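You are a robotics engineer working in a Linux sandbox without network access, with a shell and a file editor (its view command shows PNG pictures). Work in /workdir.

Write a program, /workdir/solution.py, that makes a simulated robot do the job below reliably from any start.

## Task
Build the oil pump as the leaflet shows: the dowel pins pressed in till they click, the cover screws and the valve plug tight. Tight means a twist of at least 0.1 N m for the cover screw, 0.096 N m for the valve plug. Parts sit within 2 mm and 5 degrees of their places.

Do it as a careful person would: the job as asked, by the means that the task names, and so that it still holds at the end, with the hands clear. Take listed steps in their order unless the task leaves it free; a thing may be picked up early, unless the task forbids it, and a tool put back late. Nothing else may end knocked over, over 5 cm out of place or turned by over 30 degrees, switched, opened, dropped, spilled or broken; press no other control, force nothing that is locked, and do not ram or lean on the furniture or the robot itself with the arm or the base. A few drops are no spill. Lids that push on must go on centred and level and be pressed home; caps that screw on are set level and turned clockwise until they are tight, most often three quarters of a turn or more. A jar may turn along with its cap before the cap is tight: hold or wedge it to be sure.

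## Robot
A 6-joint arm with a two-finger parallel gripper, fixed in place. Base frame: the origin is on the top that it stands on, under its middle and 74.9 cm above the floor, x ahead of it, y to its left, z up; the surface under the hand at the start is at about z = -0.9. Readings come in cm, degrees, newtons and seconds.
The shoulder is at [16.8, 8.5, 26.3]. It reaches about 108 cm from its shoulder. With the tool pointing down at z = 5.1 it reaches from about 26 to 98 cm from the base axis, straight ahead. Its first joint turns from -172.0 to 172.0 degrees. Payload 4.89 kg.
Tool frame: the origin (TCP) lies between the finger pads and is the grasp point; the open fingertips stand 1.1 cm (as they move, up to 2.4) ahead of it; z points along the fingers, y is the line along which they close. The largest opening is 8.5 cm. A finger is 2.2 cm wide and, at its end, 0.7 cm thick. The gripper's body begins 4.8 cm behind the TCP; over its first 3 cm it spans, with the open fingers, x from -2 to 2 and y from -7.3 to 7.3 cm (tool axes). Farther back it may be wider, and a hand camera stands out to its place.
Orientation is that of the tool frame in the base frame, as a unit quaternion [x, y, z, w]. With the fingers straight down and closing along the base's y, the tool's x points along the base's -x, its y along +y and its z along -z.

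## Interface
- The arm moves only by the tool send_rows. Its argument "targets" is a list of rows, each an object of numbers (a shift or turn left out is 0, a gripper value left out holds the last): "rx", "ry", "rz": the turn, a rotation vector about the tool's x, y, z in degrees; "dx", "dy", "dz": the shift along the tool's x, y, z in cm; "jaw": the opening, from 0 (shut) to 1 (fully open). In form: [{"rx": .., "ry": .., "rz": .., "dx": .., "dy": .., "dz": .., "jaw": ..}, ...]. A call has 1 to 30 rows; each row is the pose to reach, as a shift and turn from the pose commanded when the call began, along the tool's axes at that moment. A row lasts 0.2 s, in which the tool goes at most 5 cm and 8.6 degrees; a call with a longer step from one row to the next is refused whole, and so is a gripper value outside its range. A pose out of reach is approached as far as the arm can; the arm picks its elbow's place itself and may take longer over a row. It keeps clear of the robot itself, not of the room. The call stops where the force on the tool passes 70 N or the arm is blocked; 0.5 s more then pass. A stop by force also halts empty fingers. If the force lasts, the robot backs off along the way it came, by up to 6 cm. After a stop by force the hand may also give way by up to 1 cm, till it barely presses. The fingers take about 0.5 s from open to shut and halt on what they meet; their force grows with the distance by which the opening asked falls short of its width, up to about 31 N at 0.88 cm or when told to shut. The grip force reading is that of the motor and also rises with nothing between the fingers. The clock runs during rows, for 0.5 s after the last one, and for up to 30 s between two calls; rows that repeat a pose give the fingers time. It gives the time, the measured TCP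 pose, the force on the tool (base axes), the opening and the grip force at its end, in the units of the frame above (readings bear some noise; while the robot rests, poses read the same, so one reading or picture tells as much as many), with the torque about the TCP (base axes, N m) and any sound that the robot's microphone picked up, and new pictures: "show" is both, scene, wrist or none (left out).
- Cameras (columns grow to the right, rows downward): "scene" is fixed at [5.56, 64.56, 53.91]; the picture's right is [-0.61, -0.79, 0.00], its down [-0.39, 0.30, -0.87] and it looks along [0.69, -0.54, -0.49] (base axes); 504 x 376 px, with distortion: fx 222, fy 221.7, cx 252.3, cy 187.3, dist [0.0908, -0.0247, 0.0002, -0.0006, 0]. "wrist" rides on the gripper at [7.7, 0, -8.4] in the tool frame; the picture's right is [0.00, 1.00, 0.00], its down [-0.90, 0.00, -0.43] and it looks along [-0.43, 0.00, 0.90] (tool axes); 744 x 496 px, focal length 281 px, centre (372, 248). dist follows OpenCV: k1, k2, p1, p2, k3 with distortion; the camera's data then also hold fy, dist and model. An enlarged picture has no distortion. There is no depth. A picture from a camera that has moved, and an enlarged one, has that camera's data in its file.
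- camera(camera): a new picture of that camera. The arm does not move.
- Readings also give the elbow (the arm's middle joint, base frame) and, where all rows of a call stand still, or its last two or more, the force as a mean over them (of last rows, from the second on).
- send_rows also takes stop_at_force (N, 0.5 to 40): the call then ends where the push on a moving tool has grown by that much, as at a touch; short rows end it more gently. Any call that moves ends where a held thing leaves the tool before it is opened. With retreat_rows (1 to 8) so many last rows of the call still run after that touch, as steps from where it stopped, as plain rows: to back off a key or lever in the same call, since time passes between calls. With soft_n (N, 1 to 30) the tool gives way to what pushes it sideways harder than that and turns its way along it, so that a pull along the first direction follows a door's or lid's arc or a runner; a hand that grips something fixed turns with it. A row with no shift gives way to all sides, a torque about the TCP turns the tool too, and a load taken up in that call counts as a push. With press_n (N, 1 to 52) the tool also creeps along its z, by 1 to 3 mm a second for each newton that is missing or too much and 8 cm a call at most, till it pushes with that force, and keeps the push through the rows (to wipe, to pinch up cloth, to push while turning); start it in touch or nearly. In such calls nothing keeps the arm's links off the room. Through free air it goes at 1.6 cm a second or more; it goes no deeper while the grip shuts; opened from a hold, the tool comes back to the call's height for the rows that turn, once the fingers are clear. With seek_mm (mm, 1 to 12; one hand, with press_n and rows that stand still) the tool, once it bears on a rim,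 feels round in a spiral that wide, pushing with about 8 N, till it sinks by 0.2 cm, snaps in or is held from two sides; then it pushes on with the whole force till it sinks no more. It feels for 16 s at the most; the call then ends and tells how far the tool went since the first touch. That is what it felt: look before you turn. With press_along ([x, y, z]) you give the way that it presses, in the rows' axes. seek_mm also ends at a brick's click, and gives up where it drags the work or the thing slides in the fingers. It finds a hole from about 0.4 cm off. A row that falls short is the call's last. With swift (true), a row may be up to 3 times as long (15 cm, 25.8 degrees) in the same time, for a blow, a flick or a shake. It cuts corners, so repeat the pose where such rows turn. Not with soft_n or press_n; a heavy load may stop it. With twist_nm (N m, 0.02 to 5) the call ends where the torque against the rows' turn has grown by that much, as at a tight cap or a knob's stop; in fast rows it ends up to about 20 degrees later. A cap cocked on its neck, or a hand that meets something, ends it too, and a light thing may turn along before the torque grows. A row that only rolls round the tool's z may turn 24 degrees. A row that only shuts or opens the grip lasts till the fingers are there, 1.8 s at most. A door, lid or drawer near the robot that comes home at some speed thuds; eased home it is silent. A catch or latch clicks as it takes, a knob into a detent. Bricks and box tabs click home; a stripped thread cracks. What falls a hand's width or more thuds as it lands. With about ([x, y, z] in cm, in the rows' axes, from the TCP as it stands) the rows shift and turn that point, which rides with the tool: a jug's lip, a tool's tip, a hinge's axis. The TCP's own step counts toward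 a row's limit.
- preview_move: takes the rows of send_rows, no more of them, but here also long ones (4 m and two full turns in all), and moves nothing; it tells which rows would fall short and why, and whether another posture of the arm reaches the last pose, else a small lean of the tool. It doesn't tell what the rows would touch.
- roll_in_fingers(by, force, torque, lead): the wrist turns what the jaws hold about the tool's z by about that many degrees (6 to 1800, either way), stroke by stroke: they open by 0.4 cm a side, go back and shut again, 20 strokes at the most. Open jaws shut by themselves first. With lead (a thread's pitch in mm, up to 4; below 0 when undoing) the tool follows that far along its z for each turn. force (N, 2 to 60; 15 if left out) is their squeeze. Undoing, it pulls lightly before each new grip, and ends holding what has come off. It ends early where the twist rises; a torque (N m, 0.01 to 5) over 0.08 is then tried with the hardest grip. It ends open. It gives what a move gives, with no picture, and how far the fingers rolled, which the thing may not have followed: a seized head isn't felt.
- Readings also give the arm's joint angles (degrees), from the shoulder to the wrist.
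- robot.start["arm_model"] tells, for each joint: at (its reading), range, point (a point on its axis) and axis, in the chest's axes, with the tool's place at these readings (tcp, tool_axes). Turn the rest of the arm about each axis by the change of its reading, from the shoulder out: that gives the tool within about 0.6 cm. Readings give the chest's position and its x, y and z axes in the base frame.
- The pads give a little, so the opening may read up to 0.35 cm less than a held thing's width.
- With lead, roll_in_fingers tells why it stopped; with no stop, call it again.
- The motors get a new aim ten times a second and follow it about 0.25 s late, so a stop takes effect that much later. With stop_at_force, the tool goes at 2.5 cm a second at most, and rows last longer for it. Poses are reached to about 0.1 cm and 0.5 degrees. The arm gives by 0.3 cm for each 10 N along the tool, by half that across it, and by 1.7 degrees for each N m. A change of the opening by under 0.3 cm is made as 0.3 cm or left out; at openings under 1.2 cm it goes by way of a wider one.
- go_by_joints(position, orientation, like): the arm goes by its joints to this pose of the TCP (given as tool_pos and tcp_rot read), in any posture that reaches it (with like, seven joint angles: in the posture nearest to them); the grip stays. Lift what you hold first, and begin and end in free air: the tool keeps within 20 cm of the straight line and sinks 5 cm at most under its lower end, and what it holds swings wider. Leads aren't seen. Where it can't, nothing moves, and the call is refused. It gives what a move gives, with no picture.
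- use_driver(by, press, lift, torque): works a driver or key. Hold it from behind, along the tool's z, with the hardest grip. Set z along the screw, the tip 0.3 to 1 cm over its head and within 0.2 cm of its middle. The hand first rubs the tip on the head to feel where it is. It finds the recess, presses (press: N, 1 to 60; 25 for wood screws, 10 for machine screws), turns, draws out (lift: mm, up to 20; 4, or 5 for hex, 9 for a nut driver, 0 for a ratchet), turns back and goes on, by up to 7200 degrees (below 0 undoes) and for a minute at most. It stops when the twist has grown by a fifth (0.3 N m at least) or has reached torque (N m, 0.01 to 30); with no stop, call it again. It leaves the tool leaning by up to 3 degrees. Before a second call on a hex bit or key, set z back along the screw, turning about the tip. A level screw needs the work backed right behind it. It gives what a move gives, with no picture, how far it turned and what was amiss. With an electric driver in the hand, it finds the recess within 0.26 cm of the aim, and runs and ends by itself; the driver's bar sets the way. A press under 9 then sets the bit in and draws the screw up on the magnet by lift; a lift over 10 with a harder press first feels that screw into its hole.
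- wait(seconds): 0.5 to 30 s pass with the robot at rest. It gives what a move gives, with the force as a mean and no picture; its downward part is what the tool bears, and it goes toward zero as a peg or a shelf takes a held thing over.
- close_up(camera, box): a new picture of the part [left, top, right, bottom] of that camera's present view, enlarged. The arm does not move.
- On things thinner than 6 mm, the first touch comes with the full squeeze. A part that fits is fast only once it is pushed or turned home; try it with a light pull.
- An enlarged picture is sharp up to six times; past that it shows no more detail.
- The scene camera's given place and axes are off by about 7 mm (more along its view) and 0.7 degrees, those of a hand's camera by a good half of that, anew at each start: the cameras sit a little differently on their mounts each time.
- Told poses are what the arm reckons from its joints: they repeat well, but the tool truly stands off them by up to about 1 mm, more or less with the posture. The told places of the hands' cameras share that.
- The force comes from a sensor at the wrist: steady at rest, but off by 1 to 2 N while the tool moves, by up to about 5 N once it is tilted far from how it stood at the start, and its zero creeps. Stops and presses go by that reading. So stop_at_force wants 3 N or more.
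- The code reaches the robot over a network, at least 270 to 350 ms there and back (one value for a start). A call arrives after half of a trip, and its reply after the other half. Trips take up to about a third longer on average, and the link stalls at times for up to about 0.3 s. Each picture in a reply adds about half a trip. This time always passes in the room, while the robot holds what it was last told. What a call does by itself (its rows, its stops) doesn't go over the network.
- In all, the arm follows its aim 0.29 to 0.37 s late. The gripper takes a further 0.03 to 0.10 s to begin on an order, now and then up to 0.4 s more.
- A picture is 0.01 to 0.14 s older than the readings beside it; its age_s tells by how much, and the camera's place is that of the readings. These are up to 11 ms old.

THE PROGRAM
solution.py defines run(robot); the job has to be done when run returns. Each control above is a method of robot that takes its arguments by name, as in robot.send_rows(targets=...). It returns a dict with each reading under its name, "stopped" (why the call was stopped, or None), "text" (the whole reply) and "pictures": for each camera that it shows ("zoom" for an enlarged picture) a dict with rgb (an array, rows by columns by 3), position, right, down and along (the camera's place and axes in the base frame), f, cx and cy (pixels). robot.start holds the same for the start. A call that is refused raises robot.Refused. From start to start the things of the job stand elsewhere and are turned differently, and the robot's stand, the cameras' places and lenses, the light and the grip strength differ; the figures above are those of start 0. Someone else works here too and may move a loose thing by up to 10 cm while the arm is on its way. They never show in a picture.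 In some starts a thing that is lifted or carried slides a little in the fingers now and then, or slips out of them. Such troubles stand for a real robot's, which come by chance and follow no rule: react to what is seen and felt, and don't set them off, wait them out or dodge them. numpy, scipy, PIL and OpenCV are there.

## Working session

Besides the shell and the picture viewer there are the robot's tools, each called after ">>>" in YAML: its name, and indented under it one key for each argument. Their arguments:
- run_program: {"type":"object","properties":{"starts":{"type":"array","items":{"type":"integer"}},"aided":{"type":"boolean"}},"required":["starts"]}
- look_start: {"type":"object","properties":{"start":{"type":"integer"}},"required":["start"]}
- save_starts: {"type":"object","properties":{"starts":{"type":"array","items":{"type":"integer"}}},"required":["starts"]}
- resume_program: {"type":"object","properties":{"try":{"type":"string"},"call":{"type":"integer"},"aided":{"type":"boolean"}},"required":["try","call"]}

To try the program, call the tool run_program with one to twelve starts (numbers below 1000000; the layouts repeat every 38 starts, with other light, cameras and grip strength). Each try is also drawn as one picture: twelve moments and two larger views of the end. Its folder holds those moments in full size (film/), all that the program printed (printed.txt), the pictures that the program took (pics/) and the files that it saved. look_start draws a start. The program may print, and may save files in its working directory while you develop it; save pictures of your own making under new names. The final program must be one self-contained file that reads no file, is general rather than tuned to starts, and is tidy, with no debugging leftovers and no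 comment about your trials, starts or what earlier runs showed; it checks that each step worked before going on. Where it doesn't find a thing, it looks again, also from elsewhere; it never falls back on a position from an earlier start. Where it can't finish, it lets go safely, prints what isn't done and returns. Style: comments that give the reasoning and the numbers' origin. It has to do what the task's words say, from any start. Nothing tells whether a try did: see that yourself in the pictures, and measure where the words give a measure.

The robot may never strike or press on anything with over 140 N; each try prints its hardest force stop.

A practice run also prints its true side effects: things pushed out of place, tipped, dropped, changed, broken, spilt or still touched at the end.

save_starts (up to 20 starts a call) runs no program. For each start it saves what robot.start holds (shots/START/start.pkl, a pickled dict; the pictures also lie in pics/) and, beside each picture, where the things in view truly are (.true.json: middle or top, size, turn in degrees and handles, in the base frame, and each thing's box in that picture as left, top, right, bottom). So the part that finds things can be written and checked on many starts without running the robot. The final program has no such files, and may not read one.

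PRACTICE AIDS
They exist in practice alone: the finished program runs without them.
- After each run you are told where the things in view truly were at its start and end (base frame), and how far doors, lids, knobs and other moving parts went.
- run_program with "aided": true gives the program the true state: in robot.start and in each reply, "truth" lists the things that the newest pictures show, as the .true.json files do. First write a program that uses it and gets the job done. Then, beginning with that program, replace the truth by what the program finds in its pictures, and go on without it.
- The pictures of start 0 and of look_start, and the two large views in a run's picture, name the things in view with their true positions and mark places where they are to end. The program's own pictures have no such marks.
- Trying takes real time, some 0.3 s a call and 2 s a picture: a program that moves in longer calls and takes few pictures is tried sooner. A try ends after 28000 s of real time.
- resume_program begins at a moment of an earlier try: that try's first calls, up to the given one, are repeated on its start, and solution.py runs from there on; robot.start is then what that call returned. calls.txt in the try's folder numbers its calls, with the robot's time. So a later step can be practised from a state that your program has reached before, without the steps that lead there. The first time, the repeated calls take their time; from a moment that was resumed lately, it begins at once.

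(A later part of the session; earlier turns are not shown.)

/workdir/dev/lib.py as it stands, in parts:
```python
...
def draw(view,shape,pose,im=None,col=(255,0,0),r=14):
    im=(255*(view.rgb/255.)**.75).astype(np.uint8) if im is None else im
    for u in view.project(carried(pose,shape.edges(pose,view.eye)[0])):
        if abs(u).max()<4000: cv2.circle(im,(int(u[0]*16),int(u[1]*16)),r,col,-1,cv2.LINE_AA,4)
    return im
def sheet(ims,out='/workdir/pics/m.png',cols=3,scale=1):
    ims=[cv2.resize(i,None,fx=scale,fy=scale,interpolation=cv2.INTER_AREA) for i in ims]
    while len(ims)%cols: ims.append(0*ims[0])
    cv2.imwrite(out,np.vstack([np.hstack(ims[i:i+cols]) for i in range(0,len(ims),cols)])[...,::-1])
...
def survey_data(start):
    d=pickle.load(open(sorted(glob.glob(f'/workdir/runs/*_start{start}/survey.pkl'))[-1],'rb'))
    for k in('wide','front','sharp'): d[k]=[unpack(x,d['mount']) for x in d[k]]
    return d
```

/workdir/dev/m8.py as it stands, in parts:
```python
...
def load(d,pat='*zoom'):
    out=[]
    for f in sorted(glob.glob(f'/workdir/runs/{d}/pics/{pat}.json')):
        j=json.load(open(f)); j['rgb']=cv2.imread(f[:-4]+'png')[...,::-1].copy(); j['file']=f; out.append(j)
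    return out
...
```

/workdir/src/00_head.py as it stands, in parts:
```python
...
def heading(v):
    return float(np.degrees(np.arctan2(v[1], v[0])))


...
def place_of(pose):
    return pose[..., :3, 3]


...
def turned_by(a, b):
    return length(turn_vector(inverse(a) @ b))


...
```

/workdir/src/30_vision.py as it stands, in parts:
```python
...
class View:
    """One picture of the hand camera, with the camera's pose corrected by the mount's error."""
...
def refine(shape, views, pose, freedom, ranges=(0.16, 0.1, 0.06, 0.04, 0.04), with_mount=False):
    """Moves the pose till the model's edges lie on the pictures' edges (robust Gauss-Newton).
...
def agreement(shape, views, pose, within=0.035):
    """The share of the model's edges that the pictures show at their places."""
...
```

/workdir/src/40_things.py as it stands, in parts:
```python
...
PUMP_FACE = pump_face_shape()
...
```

View /workdir/pics/m.png

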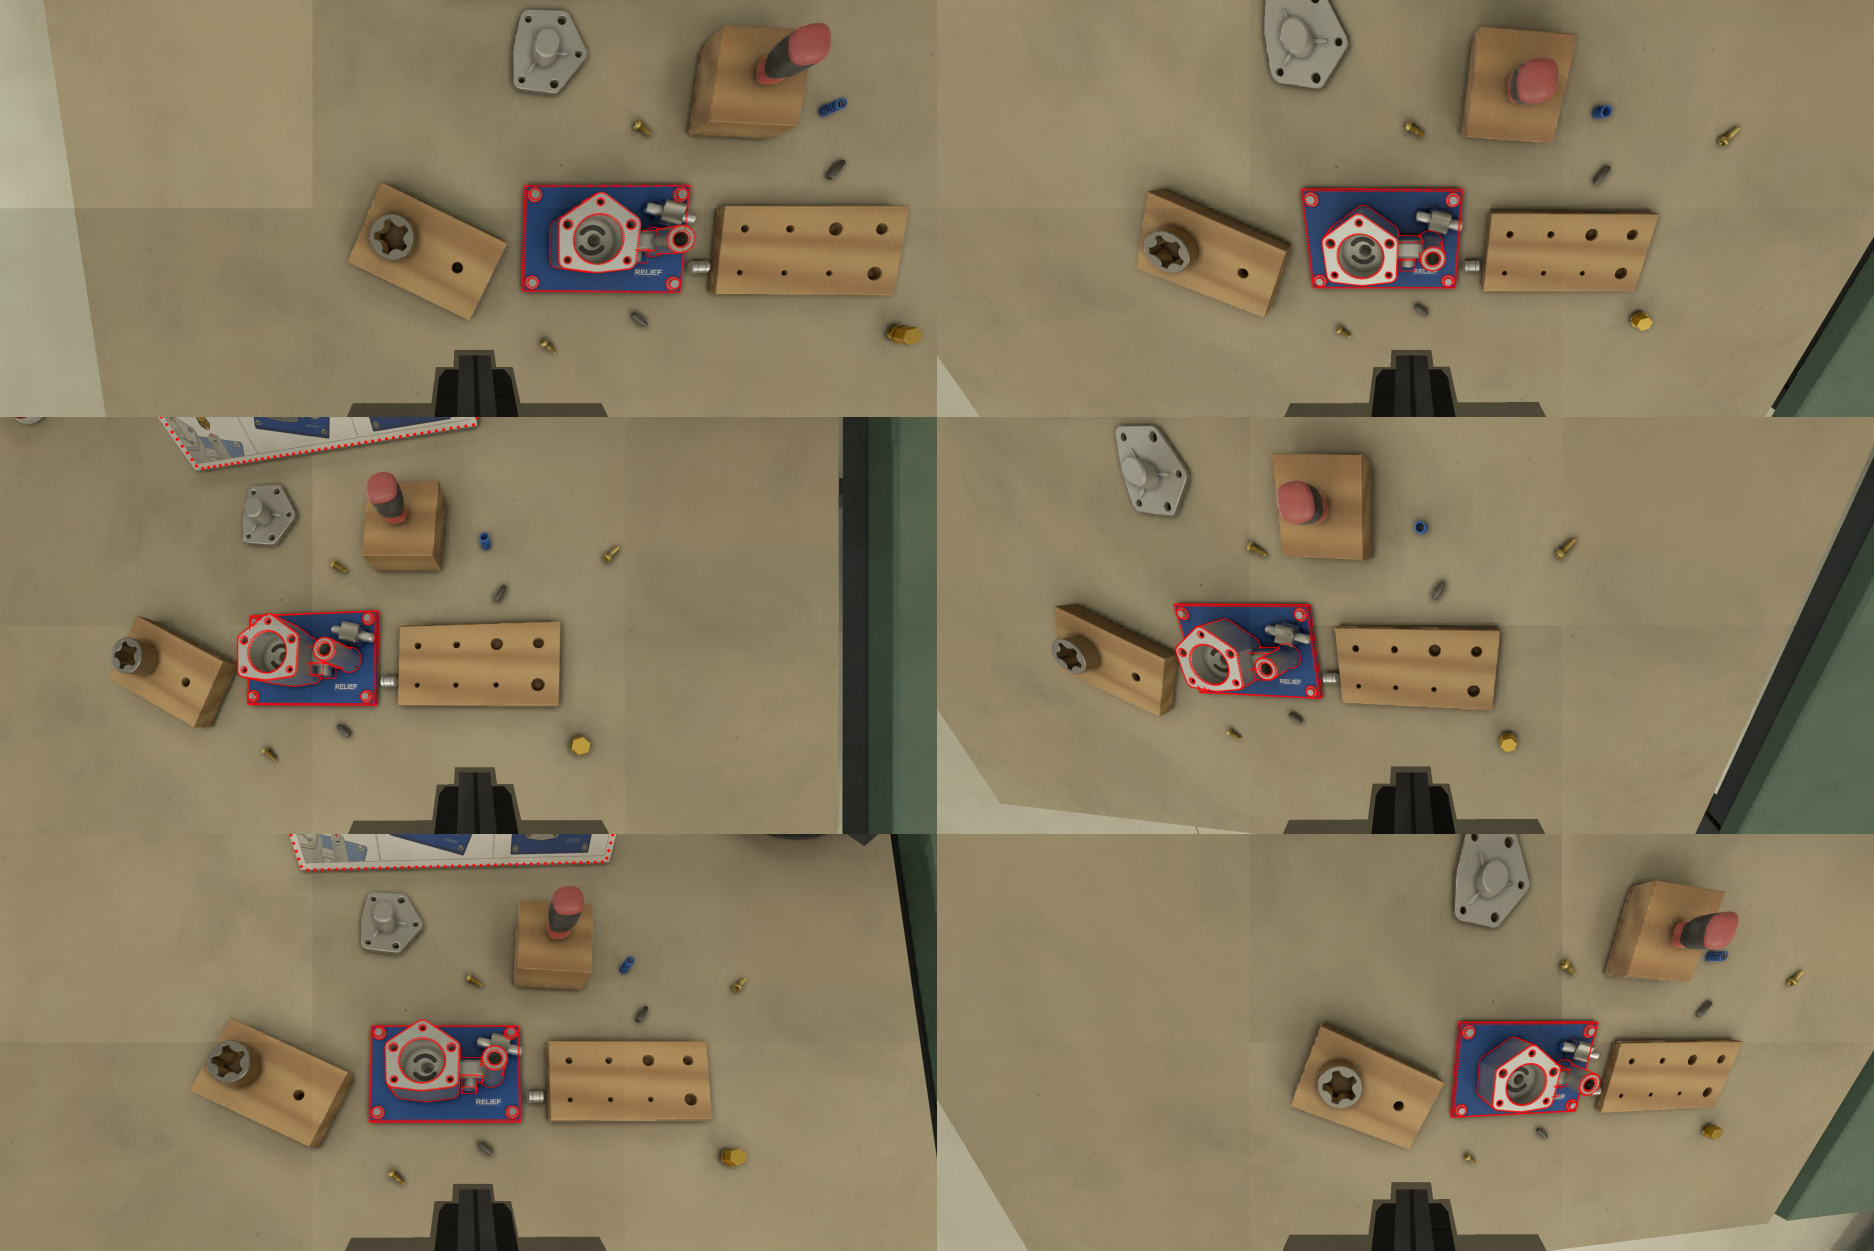

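>>> run_program:
  starts: [39,58,64,51,75,40]
  aided: true

```text
start 39: the program ran to its end; ended at 97 s after 91 calls; force stops 0; side effects: none; picture: runs/031_start39/film.png
truly, at the start (base frame, cm): outer rotor middle [81.2, -27.8, 4.0], turned 161.0 degrees; inner rotor middle [51.0, -21.8, 2.8], turned -93.0 degrees; pump cover middle [67.2, -39.0, 1.3], turned -143.0 degrees; relief spring middle [44.2, -18.4, 0.9], turned -158.0 degrees; dowel pin middle [47.8, 24.9, 0.3], turned 95.0 degrees; cover screw middle [81.6, 0.6, 0.3], turned 20.0 degrees; cover screw middle [58.8, 3.7, 0.3], turned 138.0 degrees; valve plug middle [62.7, 19.0, 0.9], turned -118.0 degrees; screw block middle [44.9, 7.9, 0.7], turned 132.0 degrees
truly, at the end (base frame, cm): outer rotor middle [81.2, -27.8, 4.0], turned 161.0 degrees; inner rotor middle [51.0, -21.8, 2.8], turned -93.0 degrees; pump cover middle [67.2, -39.0, 1.3], turned -143.0 degrees; relief plunger middle [32.6, -4.0, 0.9], turned 143.0 degrees; relief spring middle [44.2, -18.4, 0.9], turned -158.0 degrees; dowel pin middle [33.3, 1.0, 0.3], turned 140.0 degrees; dowel pin middle [47.8, 24.9, 0.3], turned 95.0 degrees; cover screw middle [81.6, 0.6, 0.3], turned 20.0 degrees; cover screw middle [58.8, 3.7, 0.3], turned 138.0 degrees; cover screw middle [25.7, 13.4, 0.3], turned -91.0 degrees; valve plug middle [62.7, 19.0, 0.9], turned -118.0 degrees; rotor block middle [78.2, -25.4, 1.3], turned 141.0 degrees
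pump [53.5 -7.5  0. ] 0.511717 [ 60.3  -11.1    5.52] 130.0
leaflet [ 30.58 -29.28  12.5 ] 126.95565857156784 0.62847779301005
calibrated [ 60.9  -11.77   5.87] 131.5043483002619 [-0.46  0.35  0.06] [-0.14 -0.1   0.06] [0.67, 0.76, 0.75, 0.75, 0.72, 0.21]

start 58: the program ran to its end; ended at 104 s after 84 calls; force stops 0; side effects: none; picture: runs/031_start58/film.png
truly, at the start (base frame, cm): outer rotor middle [83.9, -23.8, 4.1], turned 148.0 degrees; inner rotor middle [67.3, -37.8, 2.9], turned 104.0 degrees; pump cover middle [63.5, -26.0, 1.4], turned -127.0 degrees; relief plunger middle [63.4, -2.6, 0.7], turned 141.0 degrees; relief spring middle [59.5, 5.8, 1.0], turned 10.0 degrees; dowel pin middle [74.2, -9.3, 0.4], turned -105.0 degrees; dowel pin middle [57.7, 13.1, 0.4], turned 151.0 degrees; cover screw middle [62.7, 16.4, 0.4], turned 105.0 degrees; cover screw middle [51.5, -30.6, 0.4], turned 152.0 degrees; valve plug middle [60.2, -0.4, 1.1], turned 128.0 degrees; leaflet middle [43.9, -45.6, 13.3], turned 132.0 degrees; stubby screwdriver middle [42.2, -14.6, 5.6], turned -122.0 degrees; screwdriver stand middle [42.4, -14.2, 2.1], turned 143.0 degrees; rotor block middle [81.6, -20.8, 1.4], turned 128.0 degrees
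truly, at the end (base frame, cm): outer rotor middle [83.9, -23.8, 4.1], turned 148.0 degrees; inner rotor middle [67.3, -37.8, 2.9], turned 104.0 degrees; pump cover middle [63.5, -26.0, 1.4], turned -127.0 degrees; relief plunger middle [63.4, -2.6, 0.7], turned 141.0 degrees; relief spring middle [59.5, 5.8, 1.0], turned 10.0 degrees; dowel pin middle [74.2, -9.3, 0.4], turned -105.0 degrees; dowel pin middle [57.7, 13.1, 0.4], turned 151.0 degrees; cover screw middle [62.7, 16.4, 0.4], turned 105.0 degrees; cover screw middle [33.8, 17.3, 0.4], turned -27.0 degrees; cover screw middle [51.5, -30.6, 0.4], turned 152.0 degrees; valve plug middle [60.2, -0.4, 1.1], turned 128.0 degrees; leaflet middle [43.9, -45.6, 13.3], turned 132.0 degrees; rotor block middle [81.6, -20.8, 1.4], turned 128.0 degrees; stubby screwdriver middle [42.2, -14.6, 5.6], turned -122.0 degrees; screwdriver stand middle [42.4, -14.2, 2.1], turned 143.0 degrees
pump [ 54. -10.   0.] 0.495803 [ 60.8  -12.4    5.52] 140.0
leaflet [ 43.97 -46.11  12.5 ] 133.08816335002365 0.6017743989831515
calibrated [ 61.23 -11.91   6.04] 138.3477856207395 [ 0.52 -0.03  0.52] [ 0.02 -0.16  0.43] [0.7, 0.79, 0.71, 0.67, 0.81, 0.53]

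start 64: the program crashed; ended at 44 s after 47 calls; force stops 0; side effects: none; picture: runs/031_start64/film.png
truly, at the start (base frame, cm): outer rotor middle [33.2, -82.3, 3.4], turned 95.0 degrees; pump cover middle [19.6, -68.9, 0.7], turned -75.0 degrees; relief plunger middle [54.3, -51.1, 0.3], turned -177.0 degrees; dowel pin middle [49.3, -55.5, -0.3], turned -124.0 degrees; valve plug middle [56.8, -36.9, 0.3], turned 97.0 degrees; screw block middle [42.0, -34.0, 0.1], turned 84.0 degrees
truly, at the end (base frame, cm): outer rotor middle [33.2, -82.3, 3.4], turned 95.0 degrees; inner rotor middle [36.9, -44.8, 1.9], turned -45.0 degrees; pump cover middle [19.6, -68.9, 0.7], turned -75.0 degrees; relief plunger middle [54.3, -51.1, 0.3], turned -177.0 degrees; relief spring middle [53.4, -58.8, 0.3], turned 113.0 degrees; dowel pin middle [29.3, -55.6, -0.3], turned 104.0 degrees; dowel pin middle [49.3, -55.5, -0.3], turned -124.0 degrees; cover screw middle [49.1, -61.3, -0.3], turned 94.0 degrees; cover screw middle [20.3, -58.9, -0.3], turned 75.0 degrees; valve plug middle [56.8, -36.9, 0.3], turned 97.0 degrees; rotor block middle [34.1, -78.6, 0.7], turned 75.0 degrees
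pump [ 40.  -51.5   0. ] 0.22149736 [ 38.4  -59.1    5.52] 85.0
pump [55.  62.5  0. ] 0.16271406 [53.   70.1   5.52] -95.0
pump [22. 91.  0.] 0.088867605 [21.6  94.6   5.52] -100.0
pump [ 37.5 -51.5   0. ] 0.24336085 [ 38.3  -59.1    5.52] 85.0
pump [51.  63.5  0. ] 0.16470961 [52.2  70.7   5.52] -90.00000000000001
pump [23. 89.  0.] 0.0835387 [21.8  93.8   5.52] -100.0
Traceback (most recent call last):
  File "solution.py", line 1213, in run
    wide=sc.find_pump(); front=sc.find_leaflet(); bench.unseen=11
  File "solution.py", line 1144, in find_pump
    self.rover.overlook(polar(radius, azimuth, 52), polar(radius + 8, azimuth), [azimuth + 180])
    ~~~~~~~~~~~~~~~~~~~^^^^^^^^^^^^^^^^^^^^^^^^^^^^^^^^^^^^^^^^^^^^^^^^^^^^^^^^^^^^^^^^^^^^^^^^^
  File "solution.py", line 1081, in overlook
    raise Setback("the camera cannot be brought over the bench")
<run_path>.Setback: the camera cannot be brought over the bench

start 51: the program ran to its end; ended at 105 s after 93 calls; force stops 0; side effects: none; picture: runs/031_start51/film.png
truly, at the start (base frame, cm): outer rotor middle [72.9, -20.6, 3.9], turned -157.0 degrees; inner rotor middle [59.7, -32.7, 2.7], turned -87.0 degrees; pump cover middle [74.6, -37.9, 1.3], turned 156.0 degrees; relief plunger middle [43.6, -23.7, 1.6], turned -16.0 degrees; relief spring middle [35.3, -20.2, 0.4], turned -94.0 degrees; dowel pin middle [50.7, -11.0, 0.2], turned -82.0 degrees; cover screw middle [39.6, -3.3, 0.2], turned -103.0 degrees; cover screw middle [46.1, -33.3, 0.2], turned -35.0 degrees; cover screw middle [36.0, -24.6, 0.7], turned 169.0 degrees; valve plug middle [21.7, -33.3, 0.9], turned -42.0 degrees; stubby screwdriver middle [34.4, -40.2, 5.4], turned -92.0 degrees; leaflet middle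 [37.3, -58.2, 13.1], turned 174.0 degrees; screwdriver stand middle [34.5, -39.8, 1.9], turned 173.0 degrees; screw block middle [23.4, -19.2, 0.7], turned 176.0 degrees
truly, at the end (base frame, cm): outer rotor middle [72.9, -20.6, 3.9], turned -157.0 degrees; inner rotor middle [59.7, -32.7, 2.7], turned -87.0 degrees; pump cover middle [74.6, -37.9, 1.3], turned 156.0 degrees; relief plunger middle [43.6, -23.7, 1.6], turned -16.0 degrees; dowel pin middle [50.7, -11.0, 0.2], turned -82.0 degrees; dowel pin middle [55.5, -20.4, 1.0], turned -171.0 degrees; cover screw middle [39.6, -3.3, 0.2], turned -103.0 degrees; cover screw middle [46.1, -33.3, 0.2], turned -35.0 degrees; cover screw middle [36.0, -24.6, 0.7], turned 169.0 degrees; valve plug middle [21.7, -33.3, 0.9], turned -42.0 degrees; rotor block middle [69.1, -20.8, 1.3], turned -177.0 degrees; stubby screwdriver middle [34.4, -40.2, 5.4], turned -92.0 degrees; leaflet middle [37.3, -58.2, 13.1], turned 174.0 degrees
pump [ 40.5 -20.    0. ] 0.35870326 [ 48.5  -22.4    5.52] 175.0
leaflet [ 37.7  -59.25  12.5 ] 173.42478476865043 0.640126068660445
calibrated [ 48.57 -21.8    5.85] 176.67655953521827 [ 0.15 -0.31  0.44] [ 0.54  0.68 -0.57] [0.72, 0.74, 0.71, 0.63, 0.62, 0.75]

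start 75: the program ran to its end; ended at 104 s after 89 calls; force stops 0; side effects: none; picture: runs/031_start75/film.png
truly, at the start (base frame, cm): outer rotor middle [44.7, -77.7, 3.2], turned 106.0 degrees; inner rotor middle [55.0, -54.9, 0.4], turned -52.0 degrees; pump cover middle [26.8, -60.6, 0.6], turned 100.0 degrees; relief spring middle [31.0, -26.4, 0.2], turned 176.0 degrees; dowel pin middle [43.6, -46.4, 0.4], turned 26.0 degrees; dowel pin middle [49.2, -14.2, -0.4], turned 46.0 degrees; cover screw middle [38.6, -48.6, 0.0], turned 130.0 degrees; cover screw middle [67.1, -25.5, -0.4], turned 103.0 degrees; valve plug middle [36.5, -24.3, 0.2], turned -44.0 degrees; stubby screwdriver middle [30.4, -35.5, 4.8], turned -175.0 degrees; screwdriver stand middle [30.7, -35.5, 1.3], turned 90.0 degrees; leaflet middle [7.4, -63.4, 12.4], turned 80.0 degrees; screw block middle [46.2, -28.0, 0.0], turned 91.0 degrees; rotor block middle [44.9, -73.9, 0.6], turned 86.0 degrees
truly, at the end (base frame, cm): outer rotor middle [44.7, -77.7, 3.2], turned 106.0 degrees; inner rotor middle [55.0, -54.9, 0.4], turned -52.0 degrees; pump cover middle [26.8, -60.6, 0.6], turned 100.0 degrees; dowel pin middle [43.6, -46.4, 0.4], turned 26.0 degrees; dowel pin middle [49.2, -14.2, -0.4], turned 46.0 degrees; cover screw middle [55.7, -22.8, -0.4], turned 12.0 degrees; cover screw middle [38.6, -48.6, 0.0], turned 130.0 degrees; cover screw middle [67.1, -25.5, -0.4], turned 103.0 degrees; valve plug middle [36.5, -24.3, 0.2], turned -44.0 degrees; rotor block middle [44.9, -73.9, 0.6], turned 86.0 degrees; leaflet middle [7.4, -63.4, 12.4], turned 80.0 degrees
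pump [ 43.5 -45.5   0. ] 0.3298539 [ 45.5  -52.7    5.52] 90.0
leaflet [  7.43 -64.01  12.5 ] 80.58917206089328 0.9655726494549709
calibrated [ 45.64 -53.39   5.23] 90.52755023060047 [-0.06  0.29  0.17] [ 0.17 -0.06  0.4 ] [0.58, 0.56, 0.5, 0.41, 0.7, 0.42]

start 40: the program ran to its end; ended at 95 s after 84 calls; force stops 0; side effects: none; picture: runs/031_start40/film.png
truly, at the start (base frame, cm): outer rotor middle [32.3, -25.1, 3.6], turned 33.0 degrees; inner rotor middle [58.5, 3.5, 2.4], turned 35.0 degrees; pump cover middle [39.8, -7.7, 1.0], turned -112.0 degrees; relief plunger middle [62.8, -28.0, 0.5], turned -37.0 degrees; relief spring middle [62.9, -23.3, 0.6], turned -93.0 degrees; dowel pin middle [69.2, -25.8, -0.1], turned -69.0 degrees; dowel pin middle [90.2, -22.2, -0.1], turned -133.0 degrees; cover screw middle [78.3, -0.8, -0.1], turned -36.0 degrees; cover screw middle [57.0, -23.2, -0.1], turned 138.0 degrees; cover screw middle [57.7, -4.8, -0.1], turned 7.0 degrees; valve plug middle [95.4, -8.9, 0.6], turned -81.0 degrees; rotor block middle [36.1, -24.2, 1.0], turned 13.0 degrees; screw block middle [81.1, -13.8, 0.4], turned 3.0 degrees; stubby screwdriver middle [69.7, 4.1, 5.2], turned 99.0 degrees
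truly, at the end (base frame, cm): outer rotor middle [32.3, -25.1, 3.6], turned 33.0 degrees; inner rotor middle [58.5, 3.5, 2.4], turned 35.0 degrees; pump cover middle [39.8, -7.7, 1.0], turned -112.0 degrees; relief plunger middle [62.8, -28.0, 0.5], turned -37.0 degrees; relief spring middle [62.9, -23.3, 0.6], turned -93.0 degrees; dowel pin middle [69.2, -25.8, -0.1], turned -69.0 degrees; dowel pin middle [90.2, -22.2, -0.1], turned -133.0 degrees; cover screw middle [78.3, -0.8, -0.1], turned -36.0 degrees; cover screw middle [57.0, -23.2, -0.1], turned 138.0 degrees; cover screw middle [57.7, -4.8, -0.1], turned 7.0 degrees; valve plug middle [95.4, -8.9, 0.6], turned -81.0 degrees; rotor block middle [36.1, -24.2, 1.0], turned 13.0 degrees
pump [ 50.5 -12.5   0. ] 0.47707215 [ 54.9  -14.1    5.52] 5.0
leaflet [62.15 25.02 12.5 ] 16.454359011713233 0.9054141788605458
calibrated [ 55.78 -14.27   5.58] 3.434467891437226 [-0.19 -0.09  0.  ] [-0.9  -0.02 -0.19] [0.68, 0.76, 0.67, 0.41, 0.78, 0.71]
```

```bash
cd /workdir; cat >> dev/lib.py <<'E'
def rundir(start): return sorted(glob.glob(f'/workdir/runs/*_start{start}'))[-1] if not isinstance(start,str) else '/workdir/runs/'+start
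def pic(f):
    p=json.load(open(f[:-4]+'.json')); p['rgb']=cv2.imread(f)[...,::-1]; return p
def pics(start,kind='zoom'): return sorted(glob.glob(rundir(start)+f'/pics/*_{kind}.png'),key=lambda f:int(os.path.basename(f).split('_')[0]))
E
python3 - <<'E'
exec(open('/workdir/dev/lib.py').read())
ims=[]
for st,ks in((39,(5,)),(75,(0,3,5)),(40,(3,)),(58,(5,))):
    d=survey_data(st); P=[pic(f) for f in pics(st)[:6]]; V=[View(p,d['mount']) for p in P]
    for k,v in enumerate(V):
        q=refine(PUMP_FACE,[v],d['pump'],[2,3,4],(.15,.1,.06,.04)); print(st,k,P[k].get('age_s'),round(agreement(PUMP_FACE,[v],d['pump']),2),round(agreement(PUMP_FACE,[v],q),2),(place_of(q)-place_of(d['pump']))*10,round(turned_by(q,d['pump']),2),v.eye-place_of(q),round(heading(v.pose[:3,0])))
    ims+=[draw(V[k],PUMP_FACE,d['pump'],r=8)[48:448,120:620] for k in ks]
sheet(ims,scale=1.2)
E
```

```text
39 0 0.053 0.67 0.67 [-0.04 -0.06  0.  ] 0.03 [-0.21  6.47 19.98] 89
39 1 0.049 0.76 0.75 [-0.09  0.04  0.  ] 0.05 [-12.8   -4.41  23.28] -57
39 2 0.026 0.75 0.75 [ 0.05 -0.08  0.  ] 0.05 [12.2  -0.56 17.58] -90
39 3 0.029 0.75 0.76 [0.05 0.09 0.  ] 0.07 [-11.99  12.94  17.57] 84
39 4 0.03 0.67 0.69 [0.03 0.11 0.  ] 0.01 [  2.   -10.79  17.09] 157
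39 5 0.022 0.18 0.4 [-0.41 -0.85  0.  ] 0.33 [ 9.9  14.84 18.51] -120
75 0 0.046 0.58 0.59 [0.04 0.06 0.  ] 0.08 [-5.2   3.06 18.76] 90
75 1 0.044 0.56 0.59 [-0.1  -0.08  0.  ] 0.39 [ 9.98 -1.95 20.99] -68
75 2 0.029 0.46 0.49 [-0.19 -0.3   0.  ] 0.2 [ 7.27 11.92 17.8 ] -83
75 3 0.038 0.4 0.62 [0.01 0.97 0.  ] 0.07 [-5.14 -5.02 17.94] -157
75 4 0.039 0.65 0.66 [0.31 0.1  0.  ] 0.28 [-10.64  13.81  17.97] 6
75 5 0.043 0.42 0.59 [-0.02 -0.72  0.  ] 0.38 [  4.53 -13.45  19.59] 156
40 0 0.04 0.66 0.66 [ 0.07 -0.02  0.  ] 0.03 [ 3.12 -3.91 20.1 ] 91
40 1 0.025 0.76 0.77 [ 0.   -0.07  0.  ] 0.02 [12.22 12.18 20.63] -113
40 2 0.018 0.56 0.63 [-0.25 -0.16  0.  ] 0.04 [-11.83  -3.24  17.67] 143
40 3 0.028 0.35 0.45 [-0.03  0.44  0.  ] 0.12 [-5.15  9.49 20.06] -30
40 4 0.038 0.78 0.79 [-0.1   0.14  0.  ] 0.1 [  5.31 -12.98  17.64] -97
40 5 0.024 0.71 0.71 [ 0.12 -0.01  0.  ] 0.07 [21.36 -1.21 19.22] 0
58 0 0.021 0.7 0.69 [-0.07 -0.    0.  ] 0.06 [-3.13  1.62 19.19] 90
58 1 0.037 0.79 0.79 [-0.01 -0.12  0.  ] 0.01 [ 7.7  12.29 20.04] -113
58 2 0.025 0.73 0.77 [-0.01  0.17  0.  ] 0.08 [11.86 -2.84 16.92] -114
58 3 0.041 0.67 0.74 [ 0.2  -0.02  0.  ] 0.11 [-12.06  12.33  16.56] 83
58 4 0.045 0.81 0.81 [ 0.01 -0.02  0.  ] 0.04 [-0.22 -9.09 19.06] -27
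58 5 0.023 0.53 0.78 [-0.19 -0.56  0.  ] 0.17 [-12.92   0.14  18.22] 89
```

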